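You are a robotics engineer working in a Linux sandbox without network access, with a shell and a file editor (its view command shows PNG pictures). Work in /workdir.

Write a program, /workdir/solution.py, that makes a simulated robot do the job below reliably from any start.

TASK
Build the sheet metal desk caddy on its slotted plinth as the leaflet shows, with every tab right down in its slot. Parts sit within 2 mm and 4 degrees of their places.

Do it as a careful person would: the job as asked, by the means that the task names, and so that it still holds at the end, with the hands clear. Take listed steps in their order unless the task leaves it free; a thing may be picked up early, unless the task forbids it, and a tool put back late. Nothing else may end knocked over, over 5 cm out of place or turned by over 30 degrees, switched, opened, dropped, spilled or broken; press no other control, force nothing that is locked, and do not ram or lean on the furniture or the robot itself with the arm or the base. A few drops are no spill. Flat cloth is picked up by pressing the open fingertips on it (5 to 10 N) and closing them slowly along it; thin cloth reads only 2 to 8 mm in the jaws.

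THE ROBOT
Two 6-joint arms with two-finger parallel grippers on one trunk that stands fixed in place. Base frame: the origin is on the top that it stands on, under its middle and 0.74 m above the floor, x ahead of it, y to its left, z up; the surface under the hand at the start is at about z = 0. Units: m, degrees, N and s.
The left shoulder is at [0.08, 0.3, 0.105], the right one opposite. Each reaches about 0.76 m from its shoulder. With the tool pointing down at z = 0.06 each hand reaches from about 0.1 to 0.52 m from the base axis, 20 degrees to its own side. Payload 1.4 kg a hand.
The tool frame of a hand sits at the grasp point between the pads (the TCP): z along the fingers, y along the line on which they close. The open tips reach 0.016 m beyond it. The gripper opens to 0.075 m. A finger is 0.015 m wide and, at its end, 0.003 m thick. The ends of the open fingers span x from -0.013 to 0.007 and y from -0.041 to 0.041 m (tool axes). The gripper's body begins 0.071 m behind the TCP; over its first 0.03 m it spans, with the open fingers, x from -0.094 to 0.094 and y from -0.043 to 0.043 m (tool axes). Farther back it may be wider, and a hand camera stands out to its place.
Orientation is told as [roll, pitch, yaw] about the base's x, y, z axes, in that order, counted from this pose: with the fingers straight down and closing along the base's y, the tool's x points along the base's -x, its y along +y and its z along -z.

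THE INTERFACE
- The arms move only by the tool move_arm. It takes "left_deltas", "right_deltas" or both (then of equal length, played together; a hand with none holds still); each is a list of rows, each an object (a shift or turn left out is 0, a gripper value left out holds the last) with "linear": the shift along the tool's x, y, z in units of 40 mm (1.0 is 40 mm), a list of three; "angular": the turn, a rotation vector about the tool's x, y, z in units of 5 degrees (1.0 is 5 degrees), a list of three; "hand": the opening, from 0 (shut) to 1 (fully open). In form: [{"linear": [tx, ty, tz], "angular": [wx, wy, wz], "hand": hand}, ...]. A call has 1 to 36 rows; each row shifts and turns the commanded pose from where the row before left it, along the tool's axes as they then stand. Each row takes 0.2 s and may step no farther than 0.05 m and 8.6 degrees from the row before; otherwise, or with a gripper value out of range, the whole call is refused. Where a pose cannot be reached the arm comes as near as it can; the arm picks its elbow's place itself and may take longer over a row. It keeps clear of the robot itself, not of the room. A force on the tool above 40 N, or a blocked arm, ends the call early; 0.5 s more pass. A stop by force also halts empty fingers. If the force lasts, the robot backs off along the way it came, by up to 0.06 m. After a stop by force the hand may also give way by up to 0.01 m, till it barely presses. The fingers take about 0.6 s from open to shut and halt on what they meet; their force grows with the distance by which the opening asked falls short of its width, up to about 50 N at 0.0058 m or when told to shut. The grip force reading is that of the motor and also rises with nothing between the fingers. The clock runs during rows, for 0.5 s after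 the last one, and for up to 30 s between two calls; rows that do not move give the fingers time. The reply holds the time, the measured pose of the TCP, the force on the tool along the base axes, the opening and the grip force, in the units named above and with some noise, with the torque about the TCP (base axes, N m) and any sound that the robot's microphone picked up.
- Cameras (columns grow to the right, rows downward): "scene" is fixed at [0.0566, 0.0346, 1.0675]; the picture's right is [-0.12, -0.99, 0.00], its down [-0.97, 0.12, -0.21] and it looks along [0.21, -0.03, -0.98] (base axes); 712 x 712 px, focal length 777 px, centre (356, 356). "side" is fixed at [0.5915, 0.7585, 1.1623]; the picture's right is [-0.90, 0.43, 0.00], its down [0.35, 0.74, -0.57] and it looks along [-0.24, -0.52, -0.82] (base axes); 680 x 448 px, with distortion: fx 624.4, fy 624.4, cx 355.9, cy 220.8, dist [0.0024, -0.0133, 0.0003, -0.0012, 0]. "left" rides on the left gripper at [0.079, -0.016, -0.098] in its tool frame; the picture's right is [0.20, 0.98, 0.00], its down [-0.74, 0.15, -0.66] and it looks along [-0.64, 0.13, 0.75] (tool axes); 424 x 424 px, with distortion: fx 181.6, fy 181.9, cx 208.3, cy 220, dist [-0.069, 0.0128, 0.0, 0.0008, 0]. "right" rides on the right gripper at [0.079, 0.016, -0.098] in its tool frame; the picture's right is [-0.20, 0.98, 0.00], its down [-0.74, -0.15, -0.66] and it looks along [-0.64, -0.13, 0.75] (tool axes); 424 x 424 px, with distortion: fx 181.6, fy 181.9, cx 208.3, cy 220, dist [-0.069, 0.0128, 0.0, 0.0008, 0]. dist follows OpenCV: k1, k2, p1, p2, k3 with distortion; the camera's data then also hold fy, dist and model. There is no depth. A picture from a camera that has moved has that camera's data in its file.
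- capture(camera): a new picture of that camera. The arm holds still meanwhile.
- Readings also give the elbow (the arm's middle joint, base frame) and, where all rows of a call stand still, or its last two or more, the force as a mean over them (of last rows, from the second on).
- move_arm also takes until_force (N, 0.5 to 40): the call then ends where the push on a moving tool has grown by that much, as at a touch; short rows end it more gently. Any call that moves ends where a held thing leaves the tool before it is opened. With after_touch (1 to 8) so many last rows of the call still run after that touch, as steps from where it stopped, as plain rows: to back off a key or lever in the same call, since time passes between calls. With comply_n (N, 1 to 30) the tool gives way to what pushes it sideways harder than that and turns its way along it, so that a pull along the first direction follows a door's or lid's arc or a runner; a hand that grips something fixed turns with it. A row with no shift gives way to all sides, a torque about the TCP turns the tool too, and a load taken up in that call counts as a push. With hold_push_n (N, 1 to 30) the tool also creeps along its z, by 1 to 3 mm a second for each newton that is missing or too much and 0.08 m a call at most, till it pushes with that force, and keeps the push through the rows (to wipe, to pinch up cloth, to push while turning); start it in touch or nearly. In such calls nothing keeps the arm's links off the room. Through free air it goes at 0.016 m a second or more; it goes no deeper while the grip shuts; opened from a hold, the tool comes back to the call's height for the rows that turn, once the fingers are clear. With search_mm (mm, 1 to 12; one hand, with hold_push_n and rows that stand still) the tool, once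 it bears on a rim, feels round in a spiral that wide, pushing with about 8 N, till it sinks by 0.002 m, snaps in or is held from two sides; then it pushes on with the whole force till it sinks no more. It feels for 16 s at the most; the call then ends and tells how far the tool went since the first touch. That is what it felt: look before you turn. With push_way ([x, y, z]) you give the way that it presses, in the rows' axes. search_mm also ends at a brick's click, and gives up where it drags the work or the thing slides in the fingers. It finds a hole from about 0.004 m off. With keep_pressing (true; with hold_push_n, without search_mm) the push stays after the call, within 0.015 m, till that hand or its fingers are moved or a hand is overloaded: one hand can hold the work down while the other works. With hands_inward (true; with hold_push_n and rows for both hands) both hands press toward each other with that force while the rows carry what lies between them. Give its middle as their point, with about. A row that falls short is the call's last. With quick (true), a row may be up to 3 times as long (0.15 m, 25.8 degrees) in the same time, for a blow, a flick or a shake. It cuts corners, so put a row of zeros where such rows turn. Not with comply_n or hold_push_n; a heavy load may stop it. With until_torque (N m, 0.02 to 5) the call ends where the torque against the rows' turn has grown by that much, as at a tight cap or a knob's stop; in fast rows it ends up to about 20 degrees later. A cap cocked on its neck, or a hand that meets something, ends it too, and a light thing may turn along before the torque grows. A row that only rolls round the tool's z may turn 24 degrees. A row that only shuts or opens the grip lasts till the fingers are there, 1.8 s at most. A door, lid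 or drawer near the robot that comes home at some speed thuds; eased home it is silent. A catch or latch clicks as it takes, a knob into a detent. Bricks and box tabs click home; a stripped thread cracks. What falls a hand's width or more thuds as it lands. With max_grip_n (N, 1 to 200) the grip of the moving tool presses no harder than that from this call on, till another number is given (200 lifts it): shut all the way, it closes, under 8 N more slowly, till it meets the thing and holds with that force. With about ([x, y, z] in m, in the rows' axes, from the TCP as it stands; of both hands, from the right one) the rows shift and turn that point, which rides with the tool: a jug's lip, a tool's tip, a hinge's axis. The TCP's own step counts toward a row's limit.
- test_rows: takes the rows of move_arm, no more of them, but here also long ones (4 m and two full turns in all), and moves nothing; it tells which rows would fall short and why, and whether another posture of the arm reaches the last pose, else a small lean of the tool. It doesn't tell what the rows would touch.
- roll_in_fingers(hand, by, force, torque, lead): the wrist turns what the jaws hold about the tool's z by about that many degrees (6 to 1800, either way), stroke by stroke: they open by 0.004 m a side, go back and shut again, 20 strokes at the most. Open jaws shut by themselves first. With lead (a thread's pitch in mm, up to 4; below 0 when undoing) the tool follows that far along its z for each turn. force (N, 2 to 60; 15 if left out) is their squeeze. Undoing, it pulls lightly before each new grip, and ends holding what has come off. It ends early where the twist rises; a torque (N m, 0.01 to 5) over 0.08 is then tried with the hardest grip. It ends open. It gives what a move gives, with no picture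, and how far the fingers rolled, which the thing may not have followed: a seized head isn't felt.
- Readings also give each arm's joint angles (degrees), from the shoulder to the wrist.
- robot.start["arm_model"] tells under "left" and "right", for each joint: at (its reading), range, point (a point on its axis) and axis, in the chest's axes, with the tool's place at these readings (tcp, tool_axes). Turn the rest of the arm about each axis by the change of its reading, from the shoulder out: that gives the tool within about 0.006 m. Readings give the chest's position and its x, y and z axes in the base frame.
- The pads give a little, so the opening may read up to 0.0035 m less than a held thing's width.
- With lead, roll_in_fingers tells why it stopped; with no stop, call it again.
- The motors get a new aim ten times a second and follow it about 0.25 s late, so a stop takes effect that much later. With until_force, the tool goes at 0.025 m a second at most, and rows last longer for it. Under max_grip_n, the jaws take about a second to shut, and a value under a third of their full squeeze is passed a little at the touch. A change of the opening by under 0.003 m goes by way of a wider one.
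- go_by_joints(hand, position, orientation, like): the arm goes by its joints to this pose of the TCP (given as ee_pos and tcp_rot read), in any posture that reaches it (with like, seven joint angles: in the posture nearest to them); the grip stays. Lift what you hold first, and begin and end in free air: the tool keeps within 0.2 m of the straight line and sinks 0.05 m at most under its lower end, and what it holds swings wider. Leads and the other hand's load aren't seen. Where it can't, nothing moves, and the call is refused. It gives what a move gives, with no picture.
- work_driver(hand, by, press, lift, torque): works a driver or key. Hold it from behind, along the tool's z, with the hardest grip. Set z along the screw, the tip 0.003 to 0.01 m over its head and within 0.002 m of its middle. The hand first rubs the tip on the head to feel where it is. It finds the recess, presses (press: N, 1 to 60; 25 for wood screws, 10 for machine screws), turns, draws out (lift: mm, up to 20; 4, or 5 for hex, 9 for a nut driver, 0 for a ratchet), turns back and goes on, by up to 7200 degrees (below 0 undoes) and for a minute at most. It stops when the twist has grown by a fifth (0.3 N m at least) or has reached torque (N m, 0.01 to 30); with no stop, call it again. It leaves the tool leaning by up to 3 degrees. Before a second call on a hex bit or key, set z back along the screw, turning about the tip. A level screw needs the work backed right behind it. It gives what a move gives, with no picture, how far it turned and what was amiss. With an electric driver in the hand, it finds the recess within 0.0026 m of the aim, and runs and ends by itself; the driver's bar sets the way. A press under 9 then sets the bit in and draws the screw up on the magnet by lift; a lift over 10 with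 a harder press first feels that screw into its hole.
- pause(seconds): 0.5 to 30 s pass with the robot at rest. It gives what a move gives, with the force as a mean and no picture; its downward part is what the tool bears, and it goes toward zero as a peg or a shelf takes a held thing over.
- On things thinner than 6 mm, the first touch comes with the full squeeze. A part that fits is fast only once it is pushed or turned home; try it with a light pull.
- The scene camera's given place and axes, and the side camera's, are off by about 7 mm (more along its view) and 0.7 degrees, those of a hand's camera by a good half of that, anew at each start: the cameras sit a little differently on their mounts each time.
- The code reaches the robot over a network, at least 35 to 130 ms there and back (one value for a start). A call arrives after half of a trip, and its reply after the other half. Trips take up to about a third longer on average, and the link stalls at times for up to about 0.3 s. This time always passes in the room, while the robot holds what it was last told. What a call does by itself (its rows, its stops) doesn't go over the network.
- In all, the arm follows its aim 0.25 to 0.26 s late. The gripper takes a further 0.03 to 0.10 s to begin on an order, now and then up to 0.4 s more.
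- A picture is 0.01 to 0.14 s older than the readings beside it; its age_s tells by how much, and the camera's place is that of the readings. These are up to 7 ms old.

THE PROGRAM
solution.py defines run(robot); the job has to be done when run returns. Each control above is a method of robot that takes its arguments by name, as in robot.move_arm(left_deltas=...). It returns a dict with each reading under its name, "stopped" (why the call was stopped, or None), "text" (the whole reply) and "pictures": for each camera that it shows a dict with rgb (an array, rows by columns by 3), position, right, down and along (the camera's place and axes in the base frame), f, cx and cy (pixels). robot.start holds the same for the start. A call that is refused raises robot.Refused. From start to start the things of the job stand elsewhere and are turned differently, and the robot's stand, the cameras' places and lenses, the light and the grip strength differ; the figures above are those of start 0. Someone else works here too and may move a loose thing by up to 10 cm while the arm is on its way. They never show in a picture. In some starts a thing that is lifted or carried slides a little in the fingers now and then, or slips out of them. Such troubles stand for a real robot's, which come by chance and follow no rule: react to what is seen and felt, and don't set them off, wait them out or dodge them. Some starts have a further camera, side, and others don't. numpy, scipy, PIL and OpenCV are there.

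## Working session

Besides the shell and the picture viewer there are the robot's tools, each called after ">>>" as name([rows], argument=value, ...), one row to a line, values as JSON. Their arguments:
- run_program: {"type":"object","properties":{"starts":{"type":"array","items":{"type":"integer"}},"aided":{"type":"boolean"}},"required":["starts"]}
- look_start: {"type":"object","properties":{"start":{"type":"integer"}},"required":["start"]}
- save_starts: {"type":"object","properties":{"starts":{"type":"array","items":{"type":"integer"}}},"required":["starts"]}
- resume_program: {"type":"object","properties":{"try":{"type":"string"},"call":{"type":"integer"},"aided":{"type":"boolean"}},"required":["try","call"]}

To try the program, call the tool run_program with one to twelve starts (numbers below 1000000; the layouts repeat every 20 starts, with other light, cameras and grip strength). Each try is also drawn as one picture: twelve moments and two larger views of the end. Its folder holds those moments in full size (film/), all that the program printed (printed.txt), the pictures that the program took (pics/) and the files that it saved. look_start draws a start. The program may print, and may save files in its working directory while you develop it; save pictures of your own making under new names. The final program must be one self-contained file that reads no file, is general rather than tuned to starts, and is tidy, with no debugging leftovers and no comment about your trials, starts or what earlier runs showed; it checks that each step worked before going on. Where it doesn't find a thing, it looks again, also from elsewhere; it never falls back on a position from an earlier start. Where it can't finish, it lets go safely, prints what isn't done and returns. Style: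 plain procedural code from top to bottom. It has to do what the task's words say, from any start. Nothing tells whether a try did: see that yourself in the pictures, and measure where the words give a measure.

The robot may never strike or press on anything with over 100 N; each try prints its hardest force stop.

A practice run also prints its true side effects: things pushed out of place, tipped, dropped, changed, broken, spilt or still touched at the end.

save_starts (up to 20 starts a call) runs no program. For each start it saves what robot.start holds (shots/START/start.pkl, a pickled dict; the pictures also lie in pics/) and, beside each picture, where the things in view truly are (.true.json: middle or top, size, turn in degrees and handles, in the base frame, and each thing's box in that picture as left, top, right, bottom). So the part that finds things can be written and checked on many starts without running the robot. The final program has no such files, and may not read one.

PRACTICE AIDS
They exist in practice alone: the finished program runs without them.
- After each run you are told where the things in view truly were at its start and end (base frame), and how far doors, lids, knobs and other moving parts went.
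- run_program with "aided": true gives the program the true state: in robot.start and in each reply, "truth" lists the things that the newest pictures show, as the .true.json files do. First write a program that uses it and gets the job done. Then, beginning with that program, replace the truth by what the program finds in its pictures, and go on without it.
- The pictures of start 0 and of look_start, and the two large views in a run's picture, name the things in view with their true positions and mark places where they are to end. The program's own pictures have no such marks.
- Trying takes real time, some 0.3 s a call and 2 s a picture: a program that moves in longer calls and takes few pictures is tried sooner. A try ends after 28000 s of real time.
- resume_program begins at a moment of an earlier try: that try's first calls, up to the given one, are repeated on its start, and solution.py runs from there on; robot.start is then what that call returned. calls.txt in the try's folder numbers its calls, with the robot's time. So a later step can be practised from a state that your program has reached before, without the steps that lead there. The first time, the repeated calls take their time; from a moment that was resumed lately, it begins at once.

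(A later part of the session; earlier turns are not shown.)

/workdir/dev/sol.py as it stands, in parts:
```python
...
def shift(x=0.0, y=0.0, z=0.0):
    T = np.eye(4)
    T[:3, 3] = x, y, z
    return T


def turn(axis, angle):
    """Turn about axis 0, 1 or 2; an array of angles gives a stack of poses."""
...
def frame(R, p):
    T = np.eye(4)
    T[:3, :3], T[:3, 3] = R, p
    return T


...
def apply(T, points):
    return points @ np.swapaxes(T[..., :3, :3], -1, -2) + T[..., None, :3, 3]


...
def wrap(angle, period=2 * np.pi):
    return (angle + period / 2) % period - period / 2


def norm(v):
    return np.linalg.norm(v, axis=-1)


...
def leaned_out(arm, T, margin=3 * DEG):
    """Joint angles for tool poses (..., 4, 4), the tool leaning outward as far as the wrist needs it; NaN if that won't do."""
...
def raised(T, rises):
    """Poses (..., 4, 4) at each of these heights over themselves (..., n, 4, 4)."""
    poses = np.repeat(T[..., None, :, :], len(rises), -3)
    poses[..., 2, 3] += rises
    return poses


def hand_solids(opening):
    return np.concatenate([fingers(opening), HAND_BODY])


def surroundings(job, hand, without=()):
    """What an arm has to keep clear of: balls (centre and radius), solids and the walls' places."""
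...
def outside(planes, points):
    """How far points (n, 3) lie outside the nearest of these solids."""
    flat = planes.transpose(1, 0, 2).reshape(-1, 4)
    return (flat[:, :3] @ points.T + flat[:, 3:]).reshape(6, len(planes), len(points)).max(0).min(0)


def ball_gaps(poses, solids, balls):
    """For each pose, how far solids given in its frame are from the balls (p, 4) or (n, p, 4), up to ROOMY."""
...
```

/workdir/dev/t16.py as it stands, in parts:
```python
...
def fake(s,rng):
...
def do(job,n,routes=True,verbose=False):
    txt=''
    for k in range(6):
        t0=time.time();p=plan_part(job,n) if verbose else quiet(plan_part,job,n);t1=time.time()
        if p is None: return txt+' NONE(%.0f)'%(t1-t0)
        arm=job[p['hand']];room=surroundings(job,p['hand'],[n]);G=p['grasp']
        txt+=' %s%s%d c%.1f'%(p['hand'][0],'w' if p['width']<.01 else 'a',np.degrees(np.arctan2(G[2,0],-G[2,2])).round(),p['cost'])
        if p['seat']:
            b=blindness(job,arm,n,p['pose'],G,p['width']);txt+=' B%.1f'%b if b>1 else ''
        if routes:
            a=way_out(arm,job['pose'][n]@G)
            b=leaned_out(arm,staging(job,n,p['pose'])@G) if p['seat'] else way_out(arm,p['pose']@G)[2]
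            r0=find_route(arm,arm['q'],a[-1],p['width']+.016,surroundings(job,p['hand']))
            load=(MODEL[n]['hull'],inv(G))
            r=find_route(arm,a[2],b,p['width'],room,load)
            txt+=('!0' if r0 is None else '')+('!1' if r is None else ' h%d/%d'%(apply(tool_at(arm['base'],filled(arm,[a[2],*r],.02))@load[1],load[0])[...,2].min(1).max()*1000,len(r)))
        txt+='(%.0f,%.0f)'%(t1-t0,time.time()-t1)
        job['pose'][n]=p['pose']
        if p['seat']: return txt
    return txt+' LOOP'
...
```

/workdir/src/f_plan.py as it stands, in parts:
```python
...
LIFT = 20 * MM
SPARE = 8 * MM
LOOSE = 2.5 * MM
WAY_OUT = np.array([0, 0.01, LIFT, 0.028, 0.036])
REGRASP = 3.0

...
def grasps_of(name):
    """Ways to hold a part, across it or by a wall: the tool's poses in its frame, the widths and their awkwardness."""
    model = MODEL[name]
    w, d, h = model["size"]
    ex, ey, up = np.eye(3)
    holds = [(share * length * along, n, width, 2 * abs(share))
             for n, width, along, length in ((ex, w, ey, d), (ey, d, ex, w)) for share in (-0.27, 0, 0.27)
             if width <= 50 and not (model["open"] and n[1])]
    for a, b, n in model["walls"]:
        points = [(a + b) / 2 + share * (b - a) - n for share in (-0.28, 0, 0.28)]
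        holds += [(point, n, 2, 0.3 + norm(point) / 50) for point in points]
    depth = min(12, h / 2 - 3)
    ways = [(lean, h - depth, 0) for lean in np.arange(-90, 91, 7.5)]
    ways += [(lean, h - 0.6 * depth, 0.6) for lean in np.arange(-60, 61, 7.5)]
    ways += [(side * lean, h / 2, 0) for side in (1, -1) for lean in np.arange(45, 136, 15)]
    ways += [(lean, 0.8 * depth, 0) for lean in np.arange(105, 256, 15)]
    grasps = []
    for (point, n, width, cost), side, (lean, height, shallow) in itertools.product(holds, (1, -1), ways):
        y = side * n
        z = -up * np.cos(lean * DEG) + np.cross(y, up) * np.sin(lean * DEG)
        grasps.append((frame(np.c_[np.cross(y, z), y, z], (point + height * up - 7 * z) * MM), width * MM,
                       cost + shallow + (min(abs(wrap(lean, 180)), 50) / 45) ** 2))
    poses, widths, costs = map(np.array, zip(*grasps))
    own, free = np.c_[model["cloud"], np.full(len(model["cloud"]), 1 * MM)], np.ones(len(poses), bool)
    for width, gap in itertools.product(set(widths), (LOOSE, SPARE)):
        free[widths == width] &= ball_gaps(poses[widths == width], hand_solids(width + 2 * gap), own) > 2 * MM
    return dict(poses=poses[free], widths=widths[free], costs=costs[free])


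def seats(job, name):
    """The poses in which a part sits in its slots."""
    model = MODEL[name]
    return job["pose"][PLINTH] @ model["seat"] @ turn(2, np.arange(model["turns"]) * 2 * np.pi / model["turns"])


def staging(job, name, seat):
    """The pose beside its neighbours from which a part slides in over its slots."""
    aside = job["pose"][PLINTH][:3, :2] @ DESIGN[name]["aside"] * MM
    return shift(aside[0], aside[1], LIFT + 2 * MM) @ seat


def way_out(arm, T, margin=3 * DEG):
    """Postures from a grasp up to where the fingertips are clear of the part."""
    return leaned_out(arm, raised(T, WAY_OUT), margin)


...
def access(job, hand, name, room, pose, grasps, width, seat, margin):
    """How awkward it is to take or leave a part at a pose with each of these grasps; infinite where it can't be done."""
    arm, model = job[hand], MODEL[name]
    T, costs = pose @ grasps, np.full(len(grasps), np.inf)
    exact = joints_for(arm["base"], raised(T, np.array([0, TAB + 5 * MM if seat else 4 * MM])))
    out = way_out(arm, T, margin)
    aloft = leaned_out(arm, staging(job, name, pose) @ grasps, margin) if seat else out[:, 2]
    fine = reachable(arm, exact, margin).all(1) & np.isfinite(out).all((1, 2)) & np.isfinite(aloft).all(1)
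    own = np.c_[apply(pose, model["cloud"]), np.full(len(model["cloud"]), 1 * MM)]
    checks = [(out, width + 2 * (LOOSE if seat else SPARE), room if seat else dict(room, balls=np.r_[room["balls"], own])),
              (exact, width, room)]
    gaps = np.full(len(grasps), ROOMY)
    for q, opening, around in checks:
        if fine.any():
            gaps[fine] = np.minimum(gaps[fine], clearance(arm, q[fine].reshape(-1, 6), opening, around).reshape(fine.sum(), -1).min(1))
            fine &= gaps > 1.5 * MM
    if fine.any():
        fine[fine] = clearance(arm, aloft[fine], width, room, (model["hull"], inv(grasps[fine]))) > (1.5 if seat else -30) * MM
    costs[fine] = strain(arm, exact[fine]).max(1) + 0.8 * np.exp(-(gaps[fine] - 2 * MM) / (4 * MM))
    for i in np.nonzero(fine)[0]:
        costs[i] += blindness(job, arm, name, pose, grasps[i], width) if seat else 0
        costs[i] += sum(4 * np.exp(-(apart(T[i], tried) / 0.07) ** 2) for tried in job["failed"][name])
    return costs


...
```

```bash
cd /workdir; python - <<'E'
s=open('/workdir/src/f_plan.py').read()
a=s.index('    holds = [(share');b=s.index('    poses, widths, costs = map')
s=s[:a]+'''    holds = [(share * length * along, n, width, 2 * abs(share))
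             for n, width, along, length in ((ex, w, ey, d), (ey, d, ex, w)) if width <= 50
             for share in ((-0.47, 0.47) if model["open"] and n[1] else (-0.27, 0, 0.27))]
    pinches = []
    for a, b, n in model["walls"]:
        for share in (-0.28, -0.13, 0, 0.28) if model["open"] and n[0] else (-0.28, 0, 0.28):
            point = (a + b) / 2 + share * (b - a) - n
            holds.append((point, n, 2, 0.3 + norm(point) / 50))
            if model["open"] and n[1] and share and h <= 50:
                pinches += [(point + h / 2 * up, up, h, -n, lean, 2) for lean in np.arange(-60, 61, 15)]
    depth = min(12, h / 2 - 3)
    ways = [(lean, h - depth, 0) for lean in np.arange(-90, 91, 7.5)]
    ways += [(lean, h - 0.55 * depth, 0.6) for lean in np.arange(-60, 61, 7.5)]
    ways += [(side * lean, h / 2, 0) for side in (1, -1) for lean in np.arange(45, 136, 15)]
    ways += [(180 + side * lean, 0.55 * depth, 0.6) for side in (1, -1) for lean in (7.5, 22.5, 37.5, 45, 52.5, 67.5)]
    pinches += [(point + height * up, n, width, -up, lean, cost + shallow)
                for (point, n, width, cost), (lean, height, shallow) in itertools.product(holds, ways)]
    grasps = []
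    for (point, n, width, inward, lean, cost), side in itertools.product(pinches, (1, -1)):
        y = side * n
        z = inward * np.cos(lean * DEG) + np.cross(inward, y) * np.sin(lean * DEG)
        grasps.append((frame(np.c_[np.cross(y, z), y, z], (point - 7 * z) * MM), width * MM,
                       cost + (min(abs(wrap(lean, 180)), 50) / 45) ** 2))
'''+s[b:]
open('/workdir/src/f_plan.py','w').write(s)
E
cat > dev/t25.py <<'E'
# fallen-part stress test: python t25.py A B [names]
from t24 import *
def case(i,ks=range(7)):
    rng=np.random.default_rng(i);s=i%20;job=fake(s,rng);names=list(DESIGN);k=rng.choice(ks);n=names[k]
    for m in names[:k]: job['pose'][m]=seats(job,m)[0];job['placed'].append(m)
    M=MODEL[n];a,b=job['pose'][n][:3,3],seats(job,n)[0][:3,3]
    good=[r for r in M['rests'][1:] if r[2,2]>-.5]
    while True:
        r=rng.integers(len(good));p=a+(b-a)*rng.random()+rng.normal(0,.03,3)
        T=shift(p[0],p[1],0)@turn(2,rng.uniform(0,7))@good[r]
        room=surroundings(job,'left',[n]);c=apply(T,M['cloud'])
        if (cdist(c,room['balls'][:,:3])-room['balls'][:,3]).min()>0 and outside(room['planes'],c).min()>0: break
    job['pose'][n]=T
    return job,n,r
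if __name__=='__main__':
  print([len(grasps_of(n)['poses']) for n in DESIGN])
  for i in range(int(sys.argv[1]),int(sys.argv[2])):
    job,n,r=case(i,eval(sys.argv[3]));T=job['pose'][n]
    print(i,n,'up',T[2,:3].round(1),'at',T[:2,3].round(2),do(job,n,routes=False),flush=True)
E
export OMP_NUM_THREADS=1 OPENBLAS_NUM_THREADS=1; (timeout 550 python dev/t25.py 0 40 "[0,1]" > /tmp/p1.txt 2>&1 & timeout 550 python dev/t25.py 40 100 "[2,3,4,5,6]" > /tmp/p2.txt 2>&1; wait); cat /tmp/p1.txt; cat /tmp/p2.txt
```

```text
[696, 690, 824, 824, 824, 932, 930]
0 tall letter pocket up [1. 0. 0.] at [0.28 0.35]  NONE(2)
1 note pocket up [1. 0. 0.] at [ 0.46 -0.41]  rw-53 c8.2(2,0) rw0 c1.4(1,0)
2 note pocket up [-1.  0.  0.] at [ 0.31 -0.14]  rw-53 c7.9(2,0) rw-23 c1.3(1,0)
3 tall letter pocket up [-1.  0.  0.] at [0.35 0.01]  NONE(3)
4 note pocket up [ 0. -1.  0.] at [ 0.36 -0.22]  rw-142 c10.2(4,0) lw-45 c2.9(0,0)
5 tall letter pocket up [ 0. -1.  0.] at [0.29 0.02]  lw38 c6.8(1,0) rw0 c0.9(0,0)
6 note pocket up [ 0. -1.  0.] at [ 0.3  -0.27]  rw-60 c3.0(0,0)
7 note pocket up [-1.  0.  0.] at [ 0.33 -0.2 ]  NONE(3)
8 tall letter pocket up [0. 1. 0.] at [0.48 0.14]  NONE(2)
9 note pocket up [1. 0. 0.] at [ 0.36 -0.25]  NONE(2)
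10 note pocket up [0. 1. 0.] at [ 0.3  -0.24]  NONE(2)
11 tall letter pocket up [ 0. -1.  0.] at [0.33 0.34]  lw-135 c10.6(4,0) rw-75 c2.7(0,0)
12 tall letter pocket up [0. 1. 0.] at [0.35 0.34]  NONE(2)
13 note pocket up [0. 1. 0.] at [ 0.38 -0.34]  NONE(2)
14 tall letter pocket up [1. 0. 0.] at [0.18 0.03]  NONE(2)
15 note pocket up [1. 0. 0.] at [ 0.24 -0.04]  rw-53 c8.0(1,0) rw-23 c1.3(0,0)
16 tall letter pocket up [0. 1. 0.] at [ 0.1  -0.08]  NONE(2)
17 note pocket up [0. 1. 0.] at [ 0.27 -0.26]  NONE(2)
18 note pocket up [-1.  0.  0.] at [ 0.26 -0.09]  rw-53 c7.9(1,0) rw-23 c1.3(1,0)
19 note pocket up [0. 1. 0.] at [ 0.35 -0.01]  NONE(2)
20 note pocket up [-1.  0.  0.] at [ 0.43 -0.25]  NONE(2)
21 note pocket up [1. 0. 0.] at [ 0.5  -0.38]  NONE(3)
22 tall letter pocket up [-1.  0.  0.] at [0.35 0.05]  NONE(3)
23 tall letter pocket up [1. 0. 0.] at [0.41 0.14]  NONE(3)
24 tall letter pocket up [ 0. -1.  0.] at [0.36 0.11]  lw-45 c3.1(0,0)
25 tall letter pocket up [-1.  0.  0.] at [ 0.28 -0.  ]  NONE(2)
26 tall letter pocket up [1. 0. 0.] at [0.31 0.11]  NONE(3)
27 tall letter pocket up [0. 1. 0.] at [0.37 0.11]  NONE(2)
28 note pocket up [1. 0. 0.] at [ 0.35 -0.43]  rw128 c15.9(13,0) rw-53 c7.9(1,0) rw-23 c1.3(0,0)
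29 note pocket up [0. 1. 0.] at [ 0.42 -0.29]  NONE(2)
30 note pocket up [ 0. -1.  0.] at [ 0.34 -0.23]  rw38 c7.5(1,0) rw-7 c1.4(1,0)
31 tall letter pocket up [-1.  0.  0.] at [0.32 0.21]  NONE(1)
32 note pocket up [ 0. -1.  0.] at [ 0.24 -0.18]  rw45 c3.1(0,0)
33 tall letter pocket up [0. 1. 0.] at [0.36 0.04]  NONE(2)
34 tall letter pocket up [1. 0. 0.] at [0.18 0.01]  NONE(2)
35 note pocket up [-1.  0.  0.] at [ 0.29 -0.26]  NONE(3)
36 tall letter pocket up [-1.  0.  0.] at [ 0.19 -0.14]  NONE(2)
37 note pocket up [0. 1. 0.] at [ 0.25 -0.31]  NONE(2)
38 tall letter pocket up [-1.  0.  0.] at [0.23 0.01]  NONE(2)
39 tall letter pocket up [0. 1. 0.] at [0.25 0.39]  NONE(1)
[696, 690, 824, 824, 824, 932, 930]
40 tall pen tube up [1. 0. 0.] at [ 0.3  -0.29]  ra-53 c3.8(1,0)
41 short pen tube up [1. 0. 0.] at [ 0.31 -0.02]  la45 c2.4(1,0)
42 clip well up [-1.  0.  0.] at [0.35 0.19]  la90 c12.4(12,0) ra38 c6.7(7,0) rw0 c1.9(2,0)
43 tall pen tube up [1. 0. 0.] at [ 0.41 -0.31]  ra45 c6.1(1,0) ra-7 c1.2(2,0)
44 short pen tube up [1. 0. 0.] at [ 0.32 -0.23]  ra45 c2.1(0,0)
45 tall pen tube up [1. 0. 0.] at [ 0.23 -0.31]  ra112 c9.6(5,0) ra-60 c2.9(1,0)
46 clip well up [ 0.  -0.5  0.8] at [0.46 0.41]  lw-30 c2.7(1,0)
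47 ticket pocket up [-0.9 -0.3 -0. ] at [ 0.24 -0.19]  NONE(3)
48 middle pen tube up [1. 0. 0.] at [ 0.25 -0.09]  la45 c6.0(2,0) ra15 c1.1(2,0)
49 tall pen tube up [1. 0. 0.] at [ 0.43 -0.12]  la53 c7.0(2,0) la-15 c0.7(1,0)
50 tall pen tube up [1. 0. 0.] at [ 0.16 -0.12]  ra45 c6.2(2,0) ra-7 c0.9(2,0)
51 tall pen tube up [1. 0. 0.] at [ 0.13 -0.09]  ra90 c9.3(2,0) ra-53 c3.5(0,0)
52 middle pen tube up [1. 0. 0.] at [0.42 0.13]  la-105 c9.1(2,0) la-45 c3.0(1,0)
53 tall pen tube up [1. 0. 0.] at [ 0.22 -0.18]  ra60 c4.3 B1.1(1,0)
54 ticket pocket up [0. 1. 0.] at [ 0.31 -0.07]  ra-53 c6.1(2,0) la7 c1.0(2,0)
55 tall pen tube up [1. 0. 0.] at [ 0.18 -0.18]  la60 c7.3(6,0) ra23 c0.7(3,0)
56 clip well up [-1.  0.  0.] at [0.44 0.26]  la45 c7.9(7,0) rw0 c1.9(3,0)
57 short pen tube up [1. 0. 0.] at [ 0.3  -0.31]  ra45 c6.3(3,0) ra7 c0.7(2,0)
58 ticket pocket up [0. 1. 0.] at [ 0.21 -0.17]  la-135 c12.6(5,0) ra45 c6.5(3,0) ra0 c1.3(1,0)
59 ticket pocket up [0. 1. 0.] at [0.18 0.05]  ra45 c6.4(2,0) ra7 c1.0(2,0)
60 short pen tube up [1. 0. 0.] at [ 0.41 -0.02]  ra90 c11.4(2,0) ra45 c5.6(1,0) ra7 c0.7(2,0)
61 ticket pocket up [-1.  0.  0.] at [ 0.27 -0.24]  NONE(2)
62 short pen tube up [1. 0. 0.] at [ 0.41 -0.31]  ra-90 c8.2(2,0) la45 c2.4(0,0)
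63 middle pen tube up [1. 0. 0.] at [0.28 0.01]  ra45 c6.5(2,0) ra0 c1.4 B1.1(1,0)
64 ticket pocket up [1. 0. 0.] at [0.15 0.05]  NONE(2)
65 clip well up [ 0. -1.  0.] at [ 0.2  -0.01]  la-112 c13.9(10,0) ra45 c7.4(7,0) lw0 c2.1(3,0)
66 ticket pocket up [1. 0. 0.] at [ 0.41 -0.35]  NONE(2)
67 clip well up [-1.  0.  0.] at [0.35 0.08]  la105 c12.7(6,0) la38 c6.9(4,0) rw0 c1.9(3,0)
68 tall pen tube up [1. 0. 0.] at [ 0.4  -0.36]  ra-105 c8.3(1,0) ra-53 c2.2(0,0)
69 tall pen tube up [1. 0. 0.] at [ 0.31 -0.16]  ra90 c8.9(1,0) ra-60 c2.7(0,0)
70 clip well up [ 0.  -0.5  0.8] at [0.49 0.13]  la-15 c5.6(4,0) lw-23 c1.8(3,0)
71 middle pen tube up [1. 0. 0.] at [0.36 0.09]  la45 c6.6(2,0) la-7 c1.5 B1.1(1,0)
72 tall pen tube up [1. 0. 0.] at [ 0.36 -0.17]  ra60 c9.3(2,0) la45 c2.1(0,0)
73 short pen tube up [1. 0. 0.] at [ 0.47 -0.46]  ra45 c1.9(0,0)
74 middle pen tube up [1. 0. 0.] at [0.37 0.21]  la-68 c1.9(0,0)
75 short pen tube up [1. 0. 0.] at [ 0.5  -0.24]  ra90 c8.3(1,0) ra-53 c2.5(0,0)
76 tall pen tube up [1. 0. 0.] at [ 0.44 -0.36]  ra-90 c7.7(1,0) la45 c1.9(0,0)
77 ticket pocket up [0. 1. 0.] at [ 0.26 -0.28]  ra-53 c6.7(2,0) lw0 c1.2(1,0)
78 ticket pocket up [0. 1. 0.] at [ 0.2  -0.14]  ra105 c12.7(6,0) ra45 c6.6(3,0) ra0 c1.1(1,0)
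79 ticket pocket up [ 0.9 -0.3 -0. ] at [ 0.16 -0.01]  NONE(2)
80 middle pen tube up [1. 0. 0.] at [0.32 0.11]  la-60 c6.3(2,0) ra15 c1.0(1,0)
81 tall pen tube up [1. 0. 0.] at [ 0.38 -0.24]  ra-53 c3.5(0,0)
82 clip well up [-1.  0.  0.] at [0.39 0.2 ]  la82 c12.9(8,0) la38 c7.0(6,0) lw-23 c2.0(2,0)
83 ticket pocket up [1. 0. 0.] at [ 0.44 -0.39]  NONE(2)
84 tall pen tube up [1. 0. 0.] at [ 0.25 -0.26]  ra-60 c2.2(0,0)
85 ticket pocket up [ 0. -1.  0.] at [ 0.17 -0.42]  ra-53 c6.7(1,0) la-15 c1.7(1,0)
86 tall pen tube up [1. 0. 0.] at [ 0.42 -0.  ]  ra90 c8.1(1,0) ra45 c2.1(0,0)
87 short pen tube up [1. 0. 0.] at [ 0.45 -0.25]  ra53 c7.5(2,0) ra-7 c1.7 B1.1(1,0)
88 middle pen tube up [1. 0. 0.] at [ 0.17 -0.11]  la45 c6.4(2,0) ra-38 c1.5(2,0)
89 middle pen tube up [1. 0. 0.] at [0.32 0.26]  la-68 c7.0(1,0) ra15 c0.8(1,0)
90 short pen tube up [1. 0. 0.] at [ 0.4 -0.3]  ra-135 c7.7(1,0) la-60 c1.9(0,0)
91 clip well up [-1.  0.  0.] at [0.24 0.11]  la-75 c13.0(7,0) ra38 c6.7(5,0) rw0 c1.9(3,0)
92 clip well up [ 0.  -0.5  0.8] at [0.29 0.17]  ra0 c5.5(6,0) lw-23 c1.8(3,0)
93 middle pen tube up [1. 0. 0.] at [0.28 0.1 ]  ra45 c2.0(0,0)
94 short pen tube up [1. 0. 0.] at [ 0.04 -0.09]  ra-75 c8.2(1,0) la-60 c2.0(1,0)
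95 ticket pocket up [ 0.9 -0.3 -0. ] at [ 0.38 -0.18]  NONE(3)
96 middle pen tube up [1. 0. 0.] at [0.4  0.08]  la112 c9.5(1,0) la45 c2.7(0,0)
97 tall pen tube up [1. 0. 0.] at [ 0.35 -0.07]  ra90 c7.6(2,0) la-75 c1.8(0,0)
98 tall pen tube up [1. 0. 0.] at [ 0.29 -0.26]  ra-82 c8.3(2,0) la-60 c2.4(1,0)
99 clip well up [ 0.  -0.5  0.8] at [0.32 0.23]  lw-30 c2.4(3,0)
```

```bash
cd /workdir; python - <<'E'
s=open('/workdir/src/f_plan.py').read()
s=s.replace('''    for width, gap in itertools.product(set(widths), (LOOSE, SPARE)):
        free[widths == width] &= ball_gaps(poses[widths == width], hand_solids(width + 2 * gap), own) > 2 * MM
''','''    for width, gap in itertools.product(set(widths), (LOOSE + 2 * MM, SPARE)):
        free[widths == width] &= ball_gaps(poses[widths == width], hand_solids(width + 2 * gap), own) > 2 * MM
''')
open('/workdir/src/f_plan.py','w').write(s)
E
export OMP_NUM_THREADS=1 OPENBLAS_NUM_THREADS=1; (timeout 550 python dev/t25.py 0 40 "[0,1]" > /tmp/p1.txt 2>&1 & timeout 550 python dev/t25.py 40 70 "[6]" > /tmp/p2.txt 2>&1; wait); cat /tmp/p1.txt; cat /tmp/p2.txt
```

```text
[908, 946, 824, 824, 824, 932, 1238]
0 tall letter pocket up [1. 0. 0.] at [0.28 0.35]  la-75 c8.0(1,0) lw0 c1.5(0,0)
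1 note pocket up [1. 0. 0.] at [ 0.46 -0.41]  ra23 c7.3(1,0) rw-23 c1.4(0,0)
2 note pocket up [-1.  0.  0.] at [ 0.31 -0.14]  ra30 c7.2(2,0) rw0 c1.4(1,0)
3 tall letter pocket up [-1.  0.  0.] at [0.35 0.01]  ra30 c2.2(0,0)
4 note pocket up [ 0. -1.  0.] at [ 0.36 -0.22]  rw-142 c10.2(3,0) lw-45 c2.9(0,0)
5 tall letter pocket up [ 0. -1.  0.] at [0.29 0.02]  lw38 c6.8(1,0) rw0 c0.9(0,0)
6 note pocket up [ 0. -1.  0.] at [ 0.3  -0.27]  rw-60 c3.0(0,0)
7 note pocket up [-1.  0.  0.] at [ 0.33 -0.2 ]  ra-90 c13.8(16,0) la23 c6.6(2,0) lw-23 c1.4(1,0)
8 tall letter pocket up [0. 1. 0.] at [0.48 0.14]  NONE(2)
9 note pocket up [1. 0. 0.] at [ 0.36 -0.25]  ra-60 c7.8(1,0) rw-23 c1.3(0,0)
10 note pocket up [0. 1. 0.] at [ 0.3  -0.24]  ra0 c14.9(6,0) ra15 c7.1(1,0) rw-30 c2.1(0,0)
11 tall letter pocket up [ 0. -1.  0.] at [0.33 0.34]  lw-135 c10.6(3,0) rw-75 c2.7(0,0)
12 tall letter pocket up [0. 1. 0.] at [0.35 0.34]  NONE(2)
13 note pocket up [0. 1. 0.] at [ 0.38 -0.34]  ra0 c13.6(10,0) la23 c6.7(1,0) lw-23 c1.4(1,0)
14 tall letter pocket up [1. 0. 0.] at [0.18 0.03]  la-90 c9.0(3,0) ra15 c1.8(1,0)
15 note pocket up [1. 0. 0.] at [ 0.24 -0.04]  la15 c6.3(1,0) lw-23 c1.4(0,0)
16 tall letter pocket up [0. 1. 0.] at [ 0.1  -0.08]  NONE(2)
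17 note pocket up [0. 1. 0.] at [ 0.27 -0.26]  ra180 c20.3(25,0) ra180 c14.0(10,0) ra15 c6.3(2,0) rw0 c1.4(1,0)
18 note pocket up [-1.  0.  0.] at [ 0.26 -0.09]  la15 c7.2(1,0) rw0 c1.3(1,0)
19 note pocket up [0. 1. 0.] at [ 0.35 -0.01]  la180 c15.0(8,0) la-30 c7.0(1,0) lw-23 c1.4(0,0)
20 note pocket up [-1.  0.  0.] at [ 0.43 -0.25]  ra-105 c13.7(17,0) la15 c6.2(1,0) lw0 c1.4(1,0)
21 note pocket up [1. 0. 0.] at [ 0.5  -0.38]  ra75 c13.7(8,0) ra15 c6.4(2,0) rw0 c1.4(1,0)
22 tall letter pocket up [-1.  0.  0.] at [0.35 0.05]  la-105 c9.6(13,0) ra-30 c2.5(1,0)
23 tall letter pocket up [1. 0. 0.] at [0.41 0.14]  la-105 c9.4(3,0) ra15 c2.5(0,0)
24 tall letter pocket up [ 0. -1.  0.] at [0.36 0.11]  lw-45 c3.1(0,0)
25 tall letter pocket up [-1.  0.  0.] at [ 0.28 -0.  ]  la-105 c8.7(2,0) ra15 c1.6(0,0)
26 tall letter pocket up [1. 0. 0.] at [0.31 0.11]  la23 c6.7(1,0) la-7 c1.3(0,0)
27 tall letter pocket up [0. 1. 0.] at [0.37 0.11]  NONE(2)
28 note pocket up [1. 0. 0.] at [ 0.35 -0.43]  ra-105 c13.7(12,0) la15 c6.3(2,0) lw-23 c1.4(0,0)
29 note pocket up [0. 1. 0.] at [ 0.42 -0.29]  ra180 c14.7(5,0) ra15 c6.7(1,0) rw-23 c1.4(1,0)
30 note pocket up [ 0. -1.  0.] at [ 0.34 -0.23]  rw38 c7.5(2,0) rw-7 c1.4(1,0)
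31 tall letter pocket up [-1.  0.  0.] at [0.32 0.21]  la-90 c9.7(2,0) la-38 c2.7(1,0)
32 note pocket up [ 0. -1.  0.] at [ 0.24 -0.18]  rw45 c3.1(0,0)
33 tall letter pocket up [0. 1. 0.] at [0.36 0.04]  NONE(2)
34 tall letter pocket up [1. 0. 0.] at [0.18 0.01]  la90 c8.6(3,0) ra15 c1.7(0,0)
35 note pocket up [-1.  0.  0.] at [ 0.29 -0.26]  ra30 c7.5(2,0) rw-23 c1.8(1,0)
36 tall letter pocket up [-1.  0.  0.] at [ 0.19 -0.14]  ra-75 c7.7(1,0) rw-23 c1.2(0,0)
37 note pocket up [0. 1. 0.] at [ 0.25 -0.31]  ra0 c14.6(7,0) ra23 c6.6(2,0) rw-7 c1.4(1,0)
38 tall letter pocket up [-1.  0.  0.] at [0.23 0.01]  ra-60 c3.4(0,0)
39 tall letter pocket up [0. 1. 0.] at [0.25 0.39]  NONE(2)
[908, 946, 824, 824, 824, 932, 1238]
40 ticket pocket up [-0.9 -0.3 -0. ] at [ 0.36 -0.2 ]  la-135 c13.7(19,0) ra-45 c6.9(2,0) la7 c1.2(2,0)
41 ticket pocket up [-0.9 -0.3 -0. ] at [ 0.29 -0.23]  ra-135 c13.6(5,0) la30 c6.7(2,0) lw-7 c1.4(1,0)
42 ticket pocket up [1. 0. 0.] at [ 0.41 -0.11]  ra53 c8.7(2,0) ra-23 c1.2(1,0)
43 ticket pocket up [-0.9 -0.3 -0. ] at [ 0.36 -0.42]  ra-53 c7.4(1,0) ra7 c1.1(2,0)
44 ticket pocket up [1. 0. 0.] at [ 0.21 -0.03]  la30 c6.9(2,0) la-15 c1.5(1,0)
45 ticket pocket up [1. 0. 0.] at [ 0.2  -0.51]  ra30 c7.7(3,0) rw0 c1.7(2,0)
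46 ticket pocket up [1. 0. 0.] at [ 0.43 -0.35]  ra30 c2.1(0,0)
47 ticket pocket up [0. 1. 0.] at [ 0.34 -0.12]  ra-53 c6.4(2,0) ra7 c1.2(1,0)
48 ticket pocket up [-1.  0.  0.] at [ 0.21 -0.16]  ra-38 c6.9(2,0) ra-23 c1.2(1,0)
49 ticket pocket up [0. 1. 0.] at [ 0.19 -0.09]  ra-53 c6.8(2,0) rw-7 c1.1(2,0)
50 ticket pocket up [-0.9 -0.3 -0. ] at [ 0.12 -0.38]  NONE(3)
51 ticket pocket up [0. 1. 0.] at [ 0.3  -0.19]  ra-135 c12.4(4,0) la-53 c6.3(2,0) ra0 c1.4(1,0)
52 ticket pocket up [-0.9 -0.3 -0. ] at [ 0.34 -0.25]  ra38 c7.1(2,0) ra-7 c1.5(1,0)
53 ticket pocket up [0. 1. 0.] at [ 0.32 -0.35]  ra45 c6.2(1,0) ra-23 c1.2(1,0)
54 ticket pocket up [1. 0. 0.] at [ 0.33 -0.09]  la-90 c9.2(3,0) la-38 c2.3(0,0)
55 ticket pocket up [0. 1. 0.] at [ 0.37 -0.18]  ra180 c9.8(4,0) ra30 c2.1(0,0)
56 ticket pocket up [ 0. -1.  0.] at [ 0.2 -0.3]  rw120 c13.6(5,0) ra45 c6.3(2,0) ra0 c1.0(2,0)
57 ticket pocket up [ 0.9 -0.3 -0. ] at [ 0.36 -0.22]  ra75 c9.8(4,0) la-53 c2.8(1,0)
58 ticket pocket up [ 0.9 -0.3 -0. ] at [ 0.18 -0.16]  ra105 c9.9(5,0) la30 c2.8(0,0)
59 ticket pocket up [ 0.9 -0.3 -0. ] at [0.21 0.04]  la75 c10.1(17,0) ra-53 c3.1(1,0)
60 ticket pocket up [-1.  0.  0.] at [ 0.38 -0.06]  la45 c7.8(2,0) lw-7 c1.4(2,0)
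61 ticket pocket up [-1.  0.  0.] at [ 0.27 -0.25]  ra-90 c13.6(9,0) la30 c6.7(3,0) lw-7 c1.5(1,0)
62 ticket pocket up [-1.  0.  0.] at [ 0.43 -0.18]  ra-38 c6.7(2,0) ra7 c1.0(3,0)
63 ticket pocket up [-0.9 -0.3 -0. ] at [ 0.34 -0.4 ]  ra-45 c7.0(2,0) ra7 c1.1(3,0)
64 ticket pocket up [ 0.9 -0.3 -0. ] at [0.15 0.05]  la45 c7.3(3,0) la7 c1.1(2,0)
65 ticket pocket up [ 0.9 -0.3 -0. ] at [ 0.22 -0.49]  ra68 c14.2(7,0) ra30 c7.0(3,0) la-15 c1.7(2,0)
66 ticket pocket up [1. 0. 0.] at [ 0.41 -0.35]  ra-90 c9.8(3,0) ra-38 c3.0(1,0)
67 ticket pocket up [1. 0. 0.] at [ 0.19 -0.22]  ra-53 c7.5(2,0) ra-23 c1.2(1,0)
68 ticket pocket up [-0.9 -0.3 -0. ] at [ 0.3  -0.27]  la53 c9.2(2,0) la30 c1.9(1,0)
69 ticket pocket up [-1.  0.  0.] at [ 0.18 -0.11]  la82 c13.3(18,0) ra30 c6.5(2,0) ra0 c1.1(1,0)
```

```bash
cd /workdir; python - <<'E'
s=open('/workdir/src/f_plan.py').read()
s=s.replace('''    """Postures from a grasp up to where the fingertips are clear of the part."""
    return leaned_out(arm, raised(T, WAY_OUT), margin)
''','''    """Postures from a grasp back to where the fingertips are clear of the part."""
    return leaned_out(arm, T[..., None, :, :] @ [shift(z=-back * MM) for back in (0, 9, 18, 27, 36)], margin)
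''').replace("WAY_OUT = np.array([0, 0.01, LIFT, 0.028, 0.036])\n","")
s=s.replace('''    aloft = leaned_out(arm, staging(job, name, pose) @ grasps, margin) if seat else out[:, 2]
''','''    aloft = leaned_out(arm, (staging(job, name, pose) if seat else shift(z=LIFT) @ pose) @ grasps, margin)
''')
s=s.replace("n, width, 2 * abs(share))","n, width, 2 * abs(share) + 1.5 * (abs(share) > 0.4))")
s=s.replace("-n, lean, 2) for","-n, lean, 2.5) for")
s=s.replace("> (1.5 if seat else -30) * MM","> (1.5 if seat else -6) * MM")
open('/workdir/src/f_plan.py','w').write(s)
s=open('/workdir/dev/t16.py').read()
s=s.replace("else way_out(arm,p['pose']@G)[2]","else leaned_out(arm,shift(z=LIFT)@p['pose']@G)").replace("a=way_out(arm,job['pose'][n]@G)","a=way_out(arm,job['pose'][n]@G);a[2]=leaned_out(arm,shift(z=LIFT)@job['pose'][n]@G)")
open('/workdir/dev/t16.py','w').write(s)
E
export OMP_NUM_THREADS=1 OPENBLAS_NUM_THREADS=1; (timeout 570 python dev/t25.py 0 40 "[0]" > /tmp/p1.txt 2>&1 & timeout 570 python dev/t16.py 0 20 > /tmp/p2.txt 2>&1; wait); cat /tmp/p1.txt; cat /tmp/p2.txt
```

```text
[908, 946, 824, 824, 824, 932, 1238]
0 tall letter pocket up [-1.  0.  0.] at [0.34 0.4 ]  la45 c4.8(0,0)
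1 tall letter pocket up [-1.  0.  0.] at [ 0.27 -0.06]  ra45 c8.8(2,0) rw-7 c1.0(0,0)
2 tall letter pocket up [-1.  0.  0.] at [0.25 0.1 ]  rw-90 c10.3(5,0) rw45 c2.7(0,0)
3 tall letter pocket up [-1.  0.  0.] at [0.35 0.01]  ra30 c3.7(0,0)
4 tall letter pocket up [1. 0. 0.] at [0.37 0.15]  ra38 c4.4(0,0)
5 tall letter pocket up [0. 1. 0.] at [0.25 0.  ]  lw-53 c9.2(1,0) rw0 c1.0(0,0)
6 tall letter pocket up [1. 0. 0.] at [0.36 0.05]  la45 c8.9(2,0) lw-7 c1.5(0,0)
7 tall letter pocket up [ 0. -1.  0.] at [0.29 0.06]  lw-60 c7.0(1,0) lw-7 c1.1(0,0)
8 tall letter pocket up [0. 1. 0.] at [0.48 0.14]  NONE(2)
9 tall letter pocket up [1. 0. 0.] at [0.36 0.07]  la30 c8.4(2,0) lw-15 c1.1(0,0)
10 tall letter pocket up [ 0. -1.  0.] at [0.32 0.1 ]  rw-120 c9.7(4,0) lw-68 c2.7(0,0)
11 tall letter pocket up [-1.  0.  0.] at [0.38 0.33]  rw-30 c6.9(1,0) lw0 c1.1(0,0)
12 tall letter pocket up [-1.  0.  0.] at [0.32 0.29]  la-90 c10.0(3,0) rw-7 c1.5(1,0)
13 tall letter pocket up [ 0. -1.  0.] at [0.28 0.06]  rw-68 c2.9(0,0)
14 tall letter pocket up [-1.  0.  0.] at [0.16 0.11]  ra-30 c4.4(0,0)
15 tall letter pocket up [0. 1. 0.] at [0.33 0.33]  NONE(2)
16 tall letter pocket up [1. 0. 0.] at [0.2 0. ]  la45 c4.5(0,0)
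17 tall letter pocket up [1. 0. 0.] at [0.31 0.11]  la-105 c10.0(3,0) rw-7 c1.5(0,0)
18 tall letter pocket up [0. 1. 0.] at [0.27 0.05]  NONE(2)
19 tall letter pocket up [1. 0. 0.] at [0.24 0.22]  la-75 c9.8(1,0) lw-15 c1.3(0,0)
20 tall letter pocket up [ 0. -1.  0.] at [0.31 0.31]  lw-90 c10.0(8,0) rw-68 c2.8(0,0)
21 tall letter pocket up [1. 0. 0.] at [ 0.23 -0.06]  ra-75 c9.1(1,0) lw-23 c1.3(0,0)
22 tall letter pocket up [-1.  0.  0.] at [0.35 0.05]  lw-68 c7.1(1,0) rw-7 c1.0(0,0)
23 tall letter pocket up [-1.  0.  0.] at [0.38 0.05]  rw-53 c3.1(0,0)
24 tall letter pocket up [ 0. -1.  0.] at [0.32 0.2 ]  lw-45 c3.1(0,0)
25 tall letter pocket up [ 0. -1.  0.] at [ 0.21 -0.  ]  lw-45 c2.7(1,0)
26 tall letter pocket up [0. 1. 0.] at [0.29 0.17]  lw128 c11.6(3,0) rw-53 c2.9(0,0)
27 tall letter pocket up [-1.  0.  0.] at [0.3  0.16]  lw-68 c7.7(1,0) lw-7 c1.0(0,0)
28 tall letter pocket up [ 0. -1.  0.] at [0.5  0.19]  lw-105 c10.5(3,0) lw-75 c3.5(0,0)
29 tall letter pocket up [1. 0. 0.] at [0.29 0.17]  lw112 c10.4(4,0) rw-15 c1.6(0,0)
30 tall letter pocket up [-1.  0.  0.] at [0.35 0.07]  lw-38 c6.3(1,0) rw0 c0.9(0,0)
31 tall letter pocket up [ 0. -1.  0.] at [0.35 0.37]  lw-135 c10.0(4,0) rw-75 c2.6(0,0)
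32 tall letter pocket up [ 0. -1.  0.] at [0.4  0.33]  lw90 c9.4(4,0) rw38 c2.5(0,0)
33 tall letter pocket up [0. 1. 0.] at [0.36 0.04]  NONE(2)
34 tall letter pocket up [-1.  0.  0.] at [ 0.1 -0. ]  la-60 c9.1(2,0) rw0 c1.0(0,0)
35 tall letter pocket up [ 0. -1.  0.] at [0.28 0.49]  lw-45 c3.1(0,0)
36 tall letter pocket up [ 0. -1.  0.] at [ 0.17 -0.1 ]  lw38 c6.7(1,0) rw0 c0.9(0,0)
37 tall letter pocket up [1. 0. 0.] at [0.32 0.02]  la23 c8.0(1,0) rw-7 c1.0(0,0)
38 tall letter pocket up [-1.  0.  0.] at [0.23 0.01]  rw-53 c3.0(0,0)
39 tall letter pocket up [-1.  0.  0.] at [0.24 0.32]  lw-60 c7.3(1,0) lw0 c1.2(0,0)
tall letter pocket 908 6
note pocket 946 6
tall pen tube 824 3
middle pen tube 824 3
short pen tube 824 3
clip well 932 5
ticket pocket 1238 8
0  lw0 c1.0 h36/3(0,1) | rw-7 c1.6 h94/4(1,1) | ra0 c1.3 h37/2(1,0) | la0 c1.5 B1.1 h39/2(2,0) | ra7 c0.9 h84/4(2,0) | lw0 c2.0 h143/6(3,1) | rw0 c2.2 h31/2(1,0)
1  rw-7 c0.9 h32/2(0,0) | rw-23 c1.4 h33/2(1,0) | ra-7 c1.3 h56/3(1,1) | la-38 c1.4 h35/2(1,0) | la-38 c1.4 h64/3(3,1) | lw-23 c1.9 h33/2(1,0) | rw-7 c2.9 h94/6(0,2)
2  lw0 c1.5 h38/2(0,0) | rw0 c1.4 h37/1(1,0) | ra0 c1.3 h41/2(2,0) | la15 c1.0 h47/1(2,0) | ra-15 c1.9 B1.1 h34/4(1,2) | lw-23 c2.1 h44/2(2,1) | ra0 c1.7 h32/2(2,0)
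3  lw-23 c1.6 h42/3(0,0) | rw15 c1.8 h38/2(0,0) | ra-7 c1.2 h35/2(2,0) | ra15 c1.2 h83/3(2,0) | ra7 c0.7 h35/1(1,0) | rw0 c2.0 h116/5(3,1) | ra-23 c1.2 h32/2(1,0)
4  lw-7 c1.1 h52/2(0,0) | rw-23 c1.3 h92/4(0,1) | ra-7 c0.7 h52/1(2,0) | ra-38 c1.4 h80/4(3,1) | ra7 c0.7 h31/2(2,0) | rw-23 c1.8 h60/2(4,0) | ra-23 c1.1 h49/2(2,1)
5  rw-7 c1.4 h40/2(0,0) | rw-23 c1.4 h35/4(0,1) | ra-7 c0.6 h106/6(1,1) | ra-23 c1.5 h68/2(2,0) | ra-15 c2.0 h126/6(3,1) | lw-15 c2.4 h66/4(3,0) | rw0 c1.7 h156/6(2,3)
6  lw-7 c1.0 h49/2(0,0) | rw0 c5.6 h25/1(1,0) rw-7 c1.5 h60/3(0,0) | ra-15 c0.7 h41/2(1,0) | la-7 c1.7 B1.1 h66/3(2,0) | ra7 c0.7 h32/2(1,0) | lw-7 c2.1 h170/7(2,2) | ra-23 c1.1 h37/2(1,0)
7  lw-7 c1.1 h34/2(0,0) | rw-23 c1.3 h88/4(0,1) | ra-7 c1.4 h40/3(1,0) | ra-7 c1.8 B1.1 h31/2(2,0) | ra-7 c1.6 B1.1 h34/2(1,0) | lw-15 c2.4 h114/4(2,1) | ra15 c1.3 h39/3(2,1)
8  lw-15 c1.6 h40/2(0,0) | rw-23 c1.5 h47/4(0,1) | ra-15 c0.7 h33/2(1,0) | ra15 c0.7 h49/3(1,0) | ra7 c0.6 h40/3(2,0) | rw-23 c1.8 h40/3(2,1) | rw-15 c1.4 h32/2(1,0)
9  lw-7 c1.7 h38/2(0,0) | rw-23 c1.4 h159/7(0,1) | ra-15 c0.7 h75/3(1,0) | la-23 c1.5 h74/3(1,0) | ra7 c0.6 h95/5(1,2) | lw-23 c1.8 h31/1(2,0) | ra0 c1.1 h111/4(2,1)
10  rw-23 c1.3 h42/3(0,0) | rw-23 c1.5 h64/4(0,1) | la-23 c0.7 h65/2(2,0) | la-38 c1.3 h34/2(1,0) | ra-7 c1.5 B1.1 h44/4(1,1) | lw-23 c1.7 h34/2(2,0) | ra-7 c1.6 h85/6(1,1)
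11  lw7 c1.6 h47/2(0,1) | rw-23 c1.5 h108/4(0,1) | ra-15 c1.5 h56/2(2,0) | la-7 c1.5 B1.1 h34/2(2,0) | ra-7 c1.6 B1.1 h41/2(3,0) | lw0 c2.0 h68/4(2,1) | ra-23 c1.2 h32/2(1,0)
12  lw-7 c1.0 h60/3(0,1) | rw0 c1.4 h40/2(1,0) | ra0 c1.2 h40/4(2,1) | la0 c1.4 B1.1 h36/2(1,0) | la-38 c1.5 h83/3(2,1) | lw-23 c1.9 h40/3(3,0) | ra7 c1.0 h108/4(1,1)
13  rw-7 c1.1 h32/2(0,0) | rw-23 c1.3 h72/2(0,0) | ra-7 c0.7 h44/1(1,0) | ra-38 c1.5 h87/6(1,1) | ra7 c0.6 h31/2(1,0) | la0 c5.3 h23/2(4,0) rw-23 c1.8 h51/4(3,1) | rw-15 c2.1 h33/2(1,0)
14  rw-7 c1.5 h45/2(0,0) | rw0 c1.7 h41/2(0,0) | la-23 c0.7 h39/2(1,0) | la-38 c1.3 h49/2(1,0) | ra7 c0.9 h150/7(2,3) | rw-15 c3.4 B1.3 h136/4(5,1) | ra15 c1.7 h48/3(2,1)
15  lw-7 c1.0 h32/2(0,0) | rw0 c5.8 h23/1(2,0) lw0 c1.4 h39/2(1,0) | ra23 c0.7 h40/1(2,0) | ra-38 c1.4 h48/3(2,1) | ra7 c0.7 h32/2(1,0) | la7 c5.7 h40/2(5,1) rw-23 c1.8 h53/2(4,0) | rw-15 c1.5 h32/2(2,0)
16  lw-30 c1.9 h61/1(0,0) | rw-23 c1.3 h39/3(1,0) | ra-15 c1.4 h40/3(1,0) | la15 c0.9 h53/3(1,1) | la15 c0.8 h43/3(2,1) | lw-45 c4.2 h40/2(1,1) | ra7 c1.1 h87/4(2,1)
17  lw-30 c1.5 h32/2(0,0) | rw0 c1.4 h47/4(1,0) | la-30 c0.8 h90/3(1,0) | la-38 c1.3 h33/2(1,0) | ra7 c0.8 h44/6(1,1) | lw-23 c1.8 h57/2(2,0) | ra0 c1.0 h52/3(1,0)
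18  lw0 c5.5 h20/1(1,0) rw-15 c1.1 h97/5(0,1) | rw0 c1.4 h139/6(0,1) | ra0 c1.2 h42/3(2,0) | la15 c1.2 h37/2(2,0) | ra7 c0.7 h72/5(1,1) | rw-7 c2.3 h48/3(2,0) | rw-15 c2.3 h57/4(1,1)
19  lw-7 c1.2 h48/2(0,0) | rw0 c5.7 h95/4(1,1) lw-23 c1.4 h37/2(0,0) | ra-23 c0.7 h48/2(1,0) | la15 c1.2 h38/3(2,1) | ra-38 c1.2 h34/2(2,0) | lw-15 c1.9 h32/3(3,0) | ra-23 c1.2 h37/2(1,0)
```

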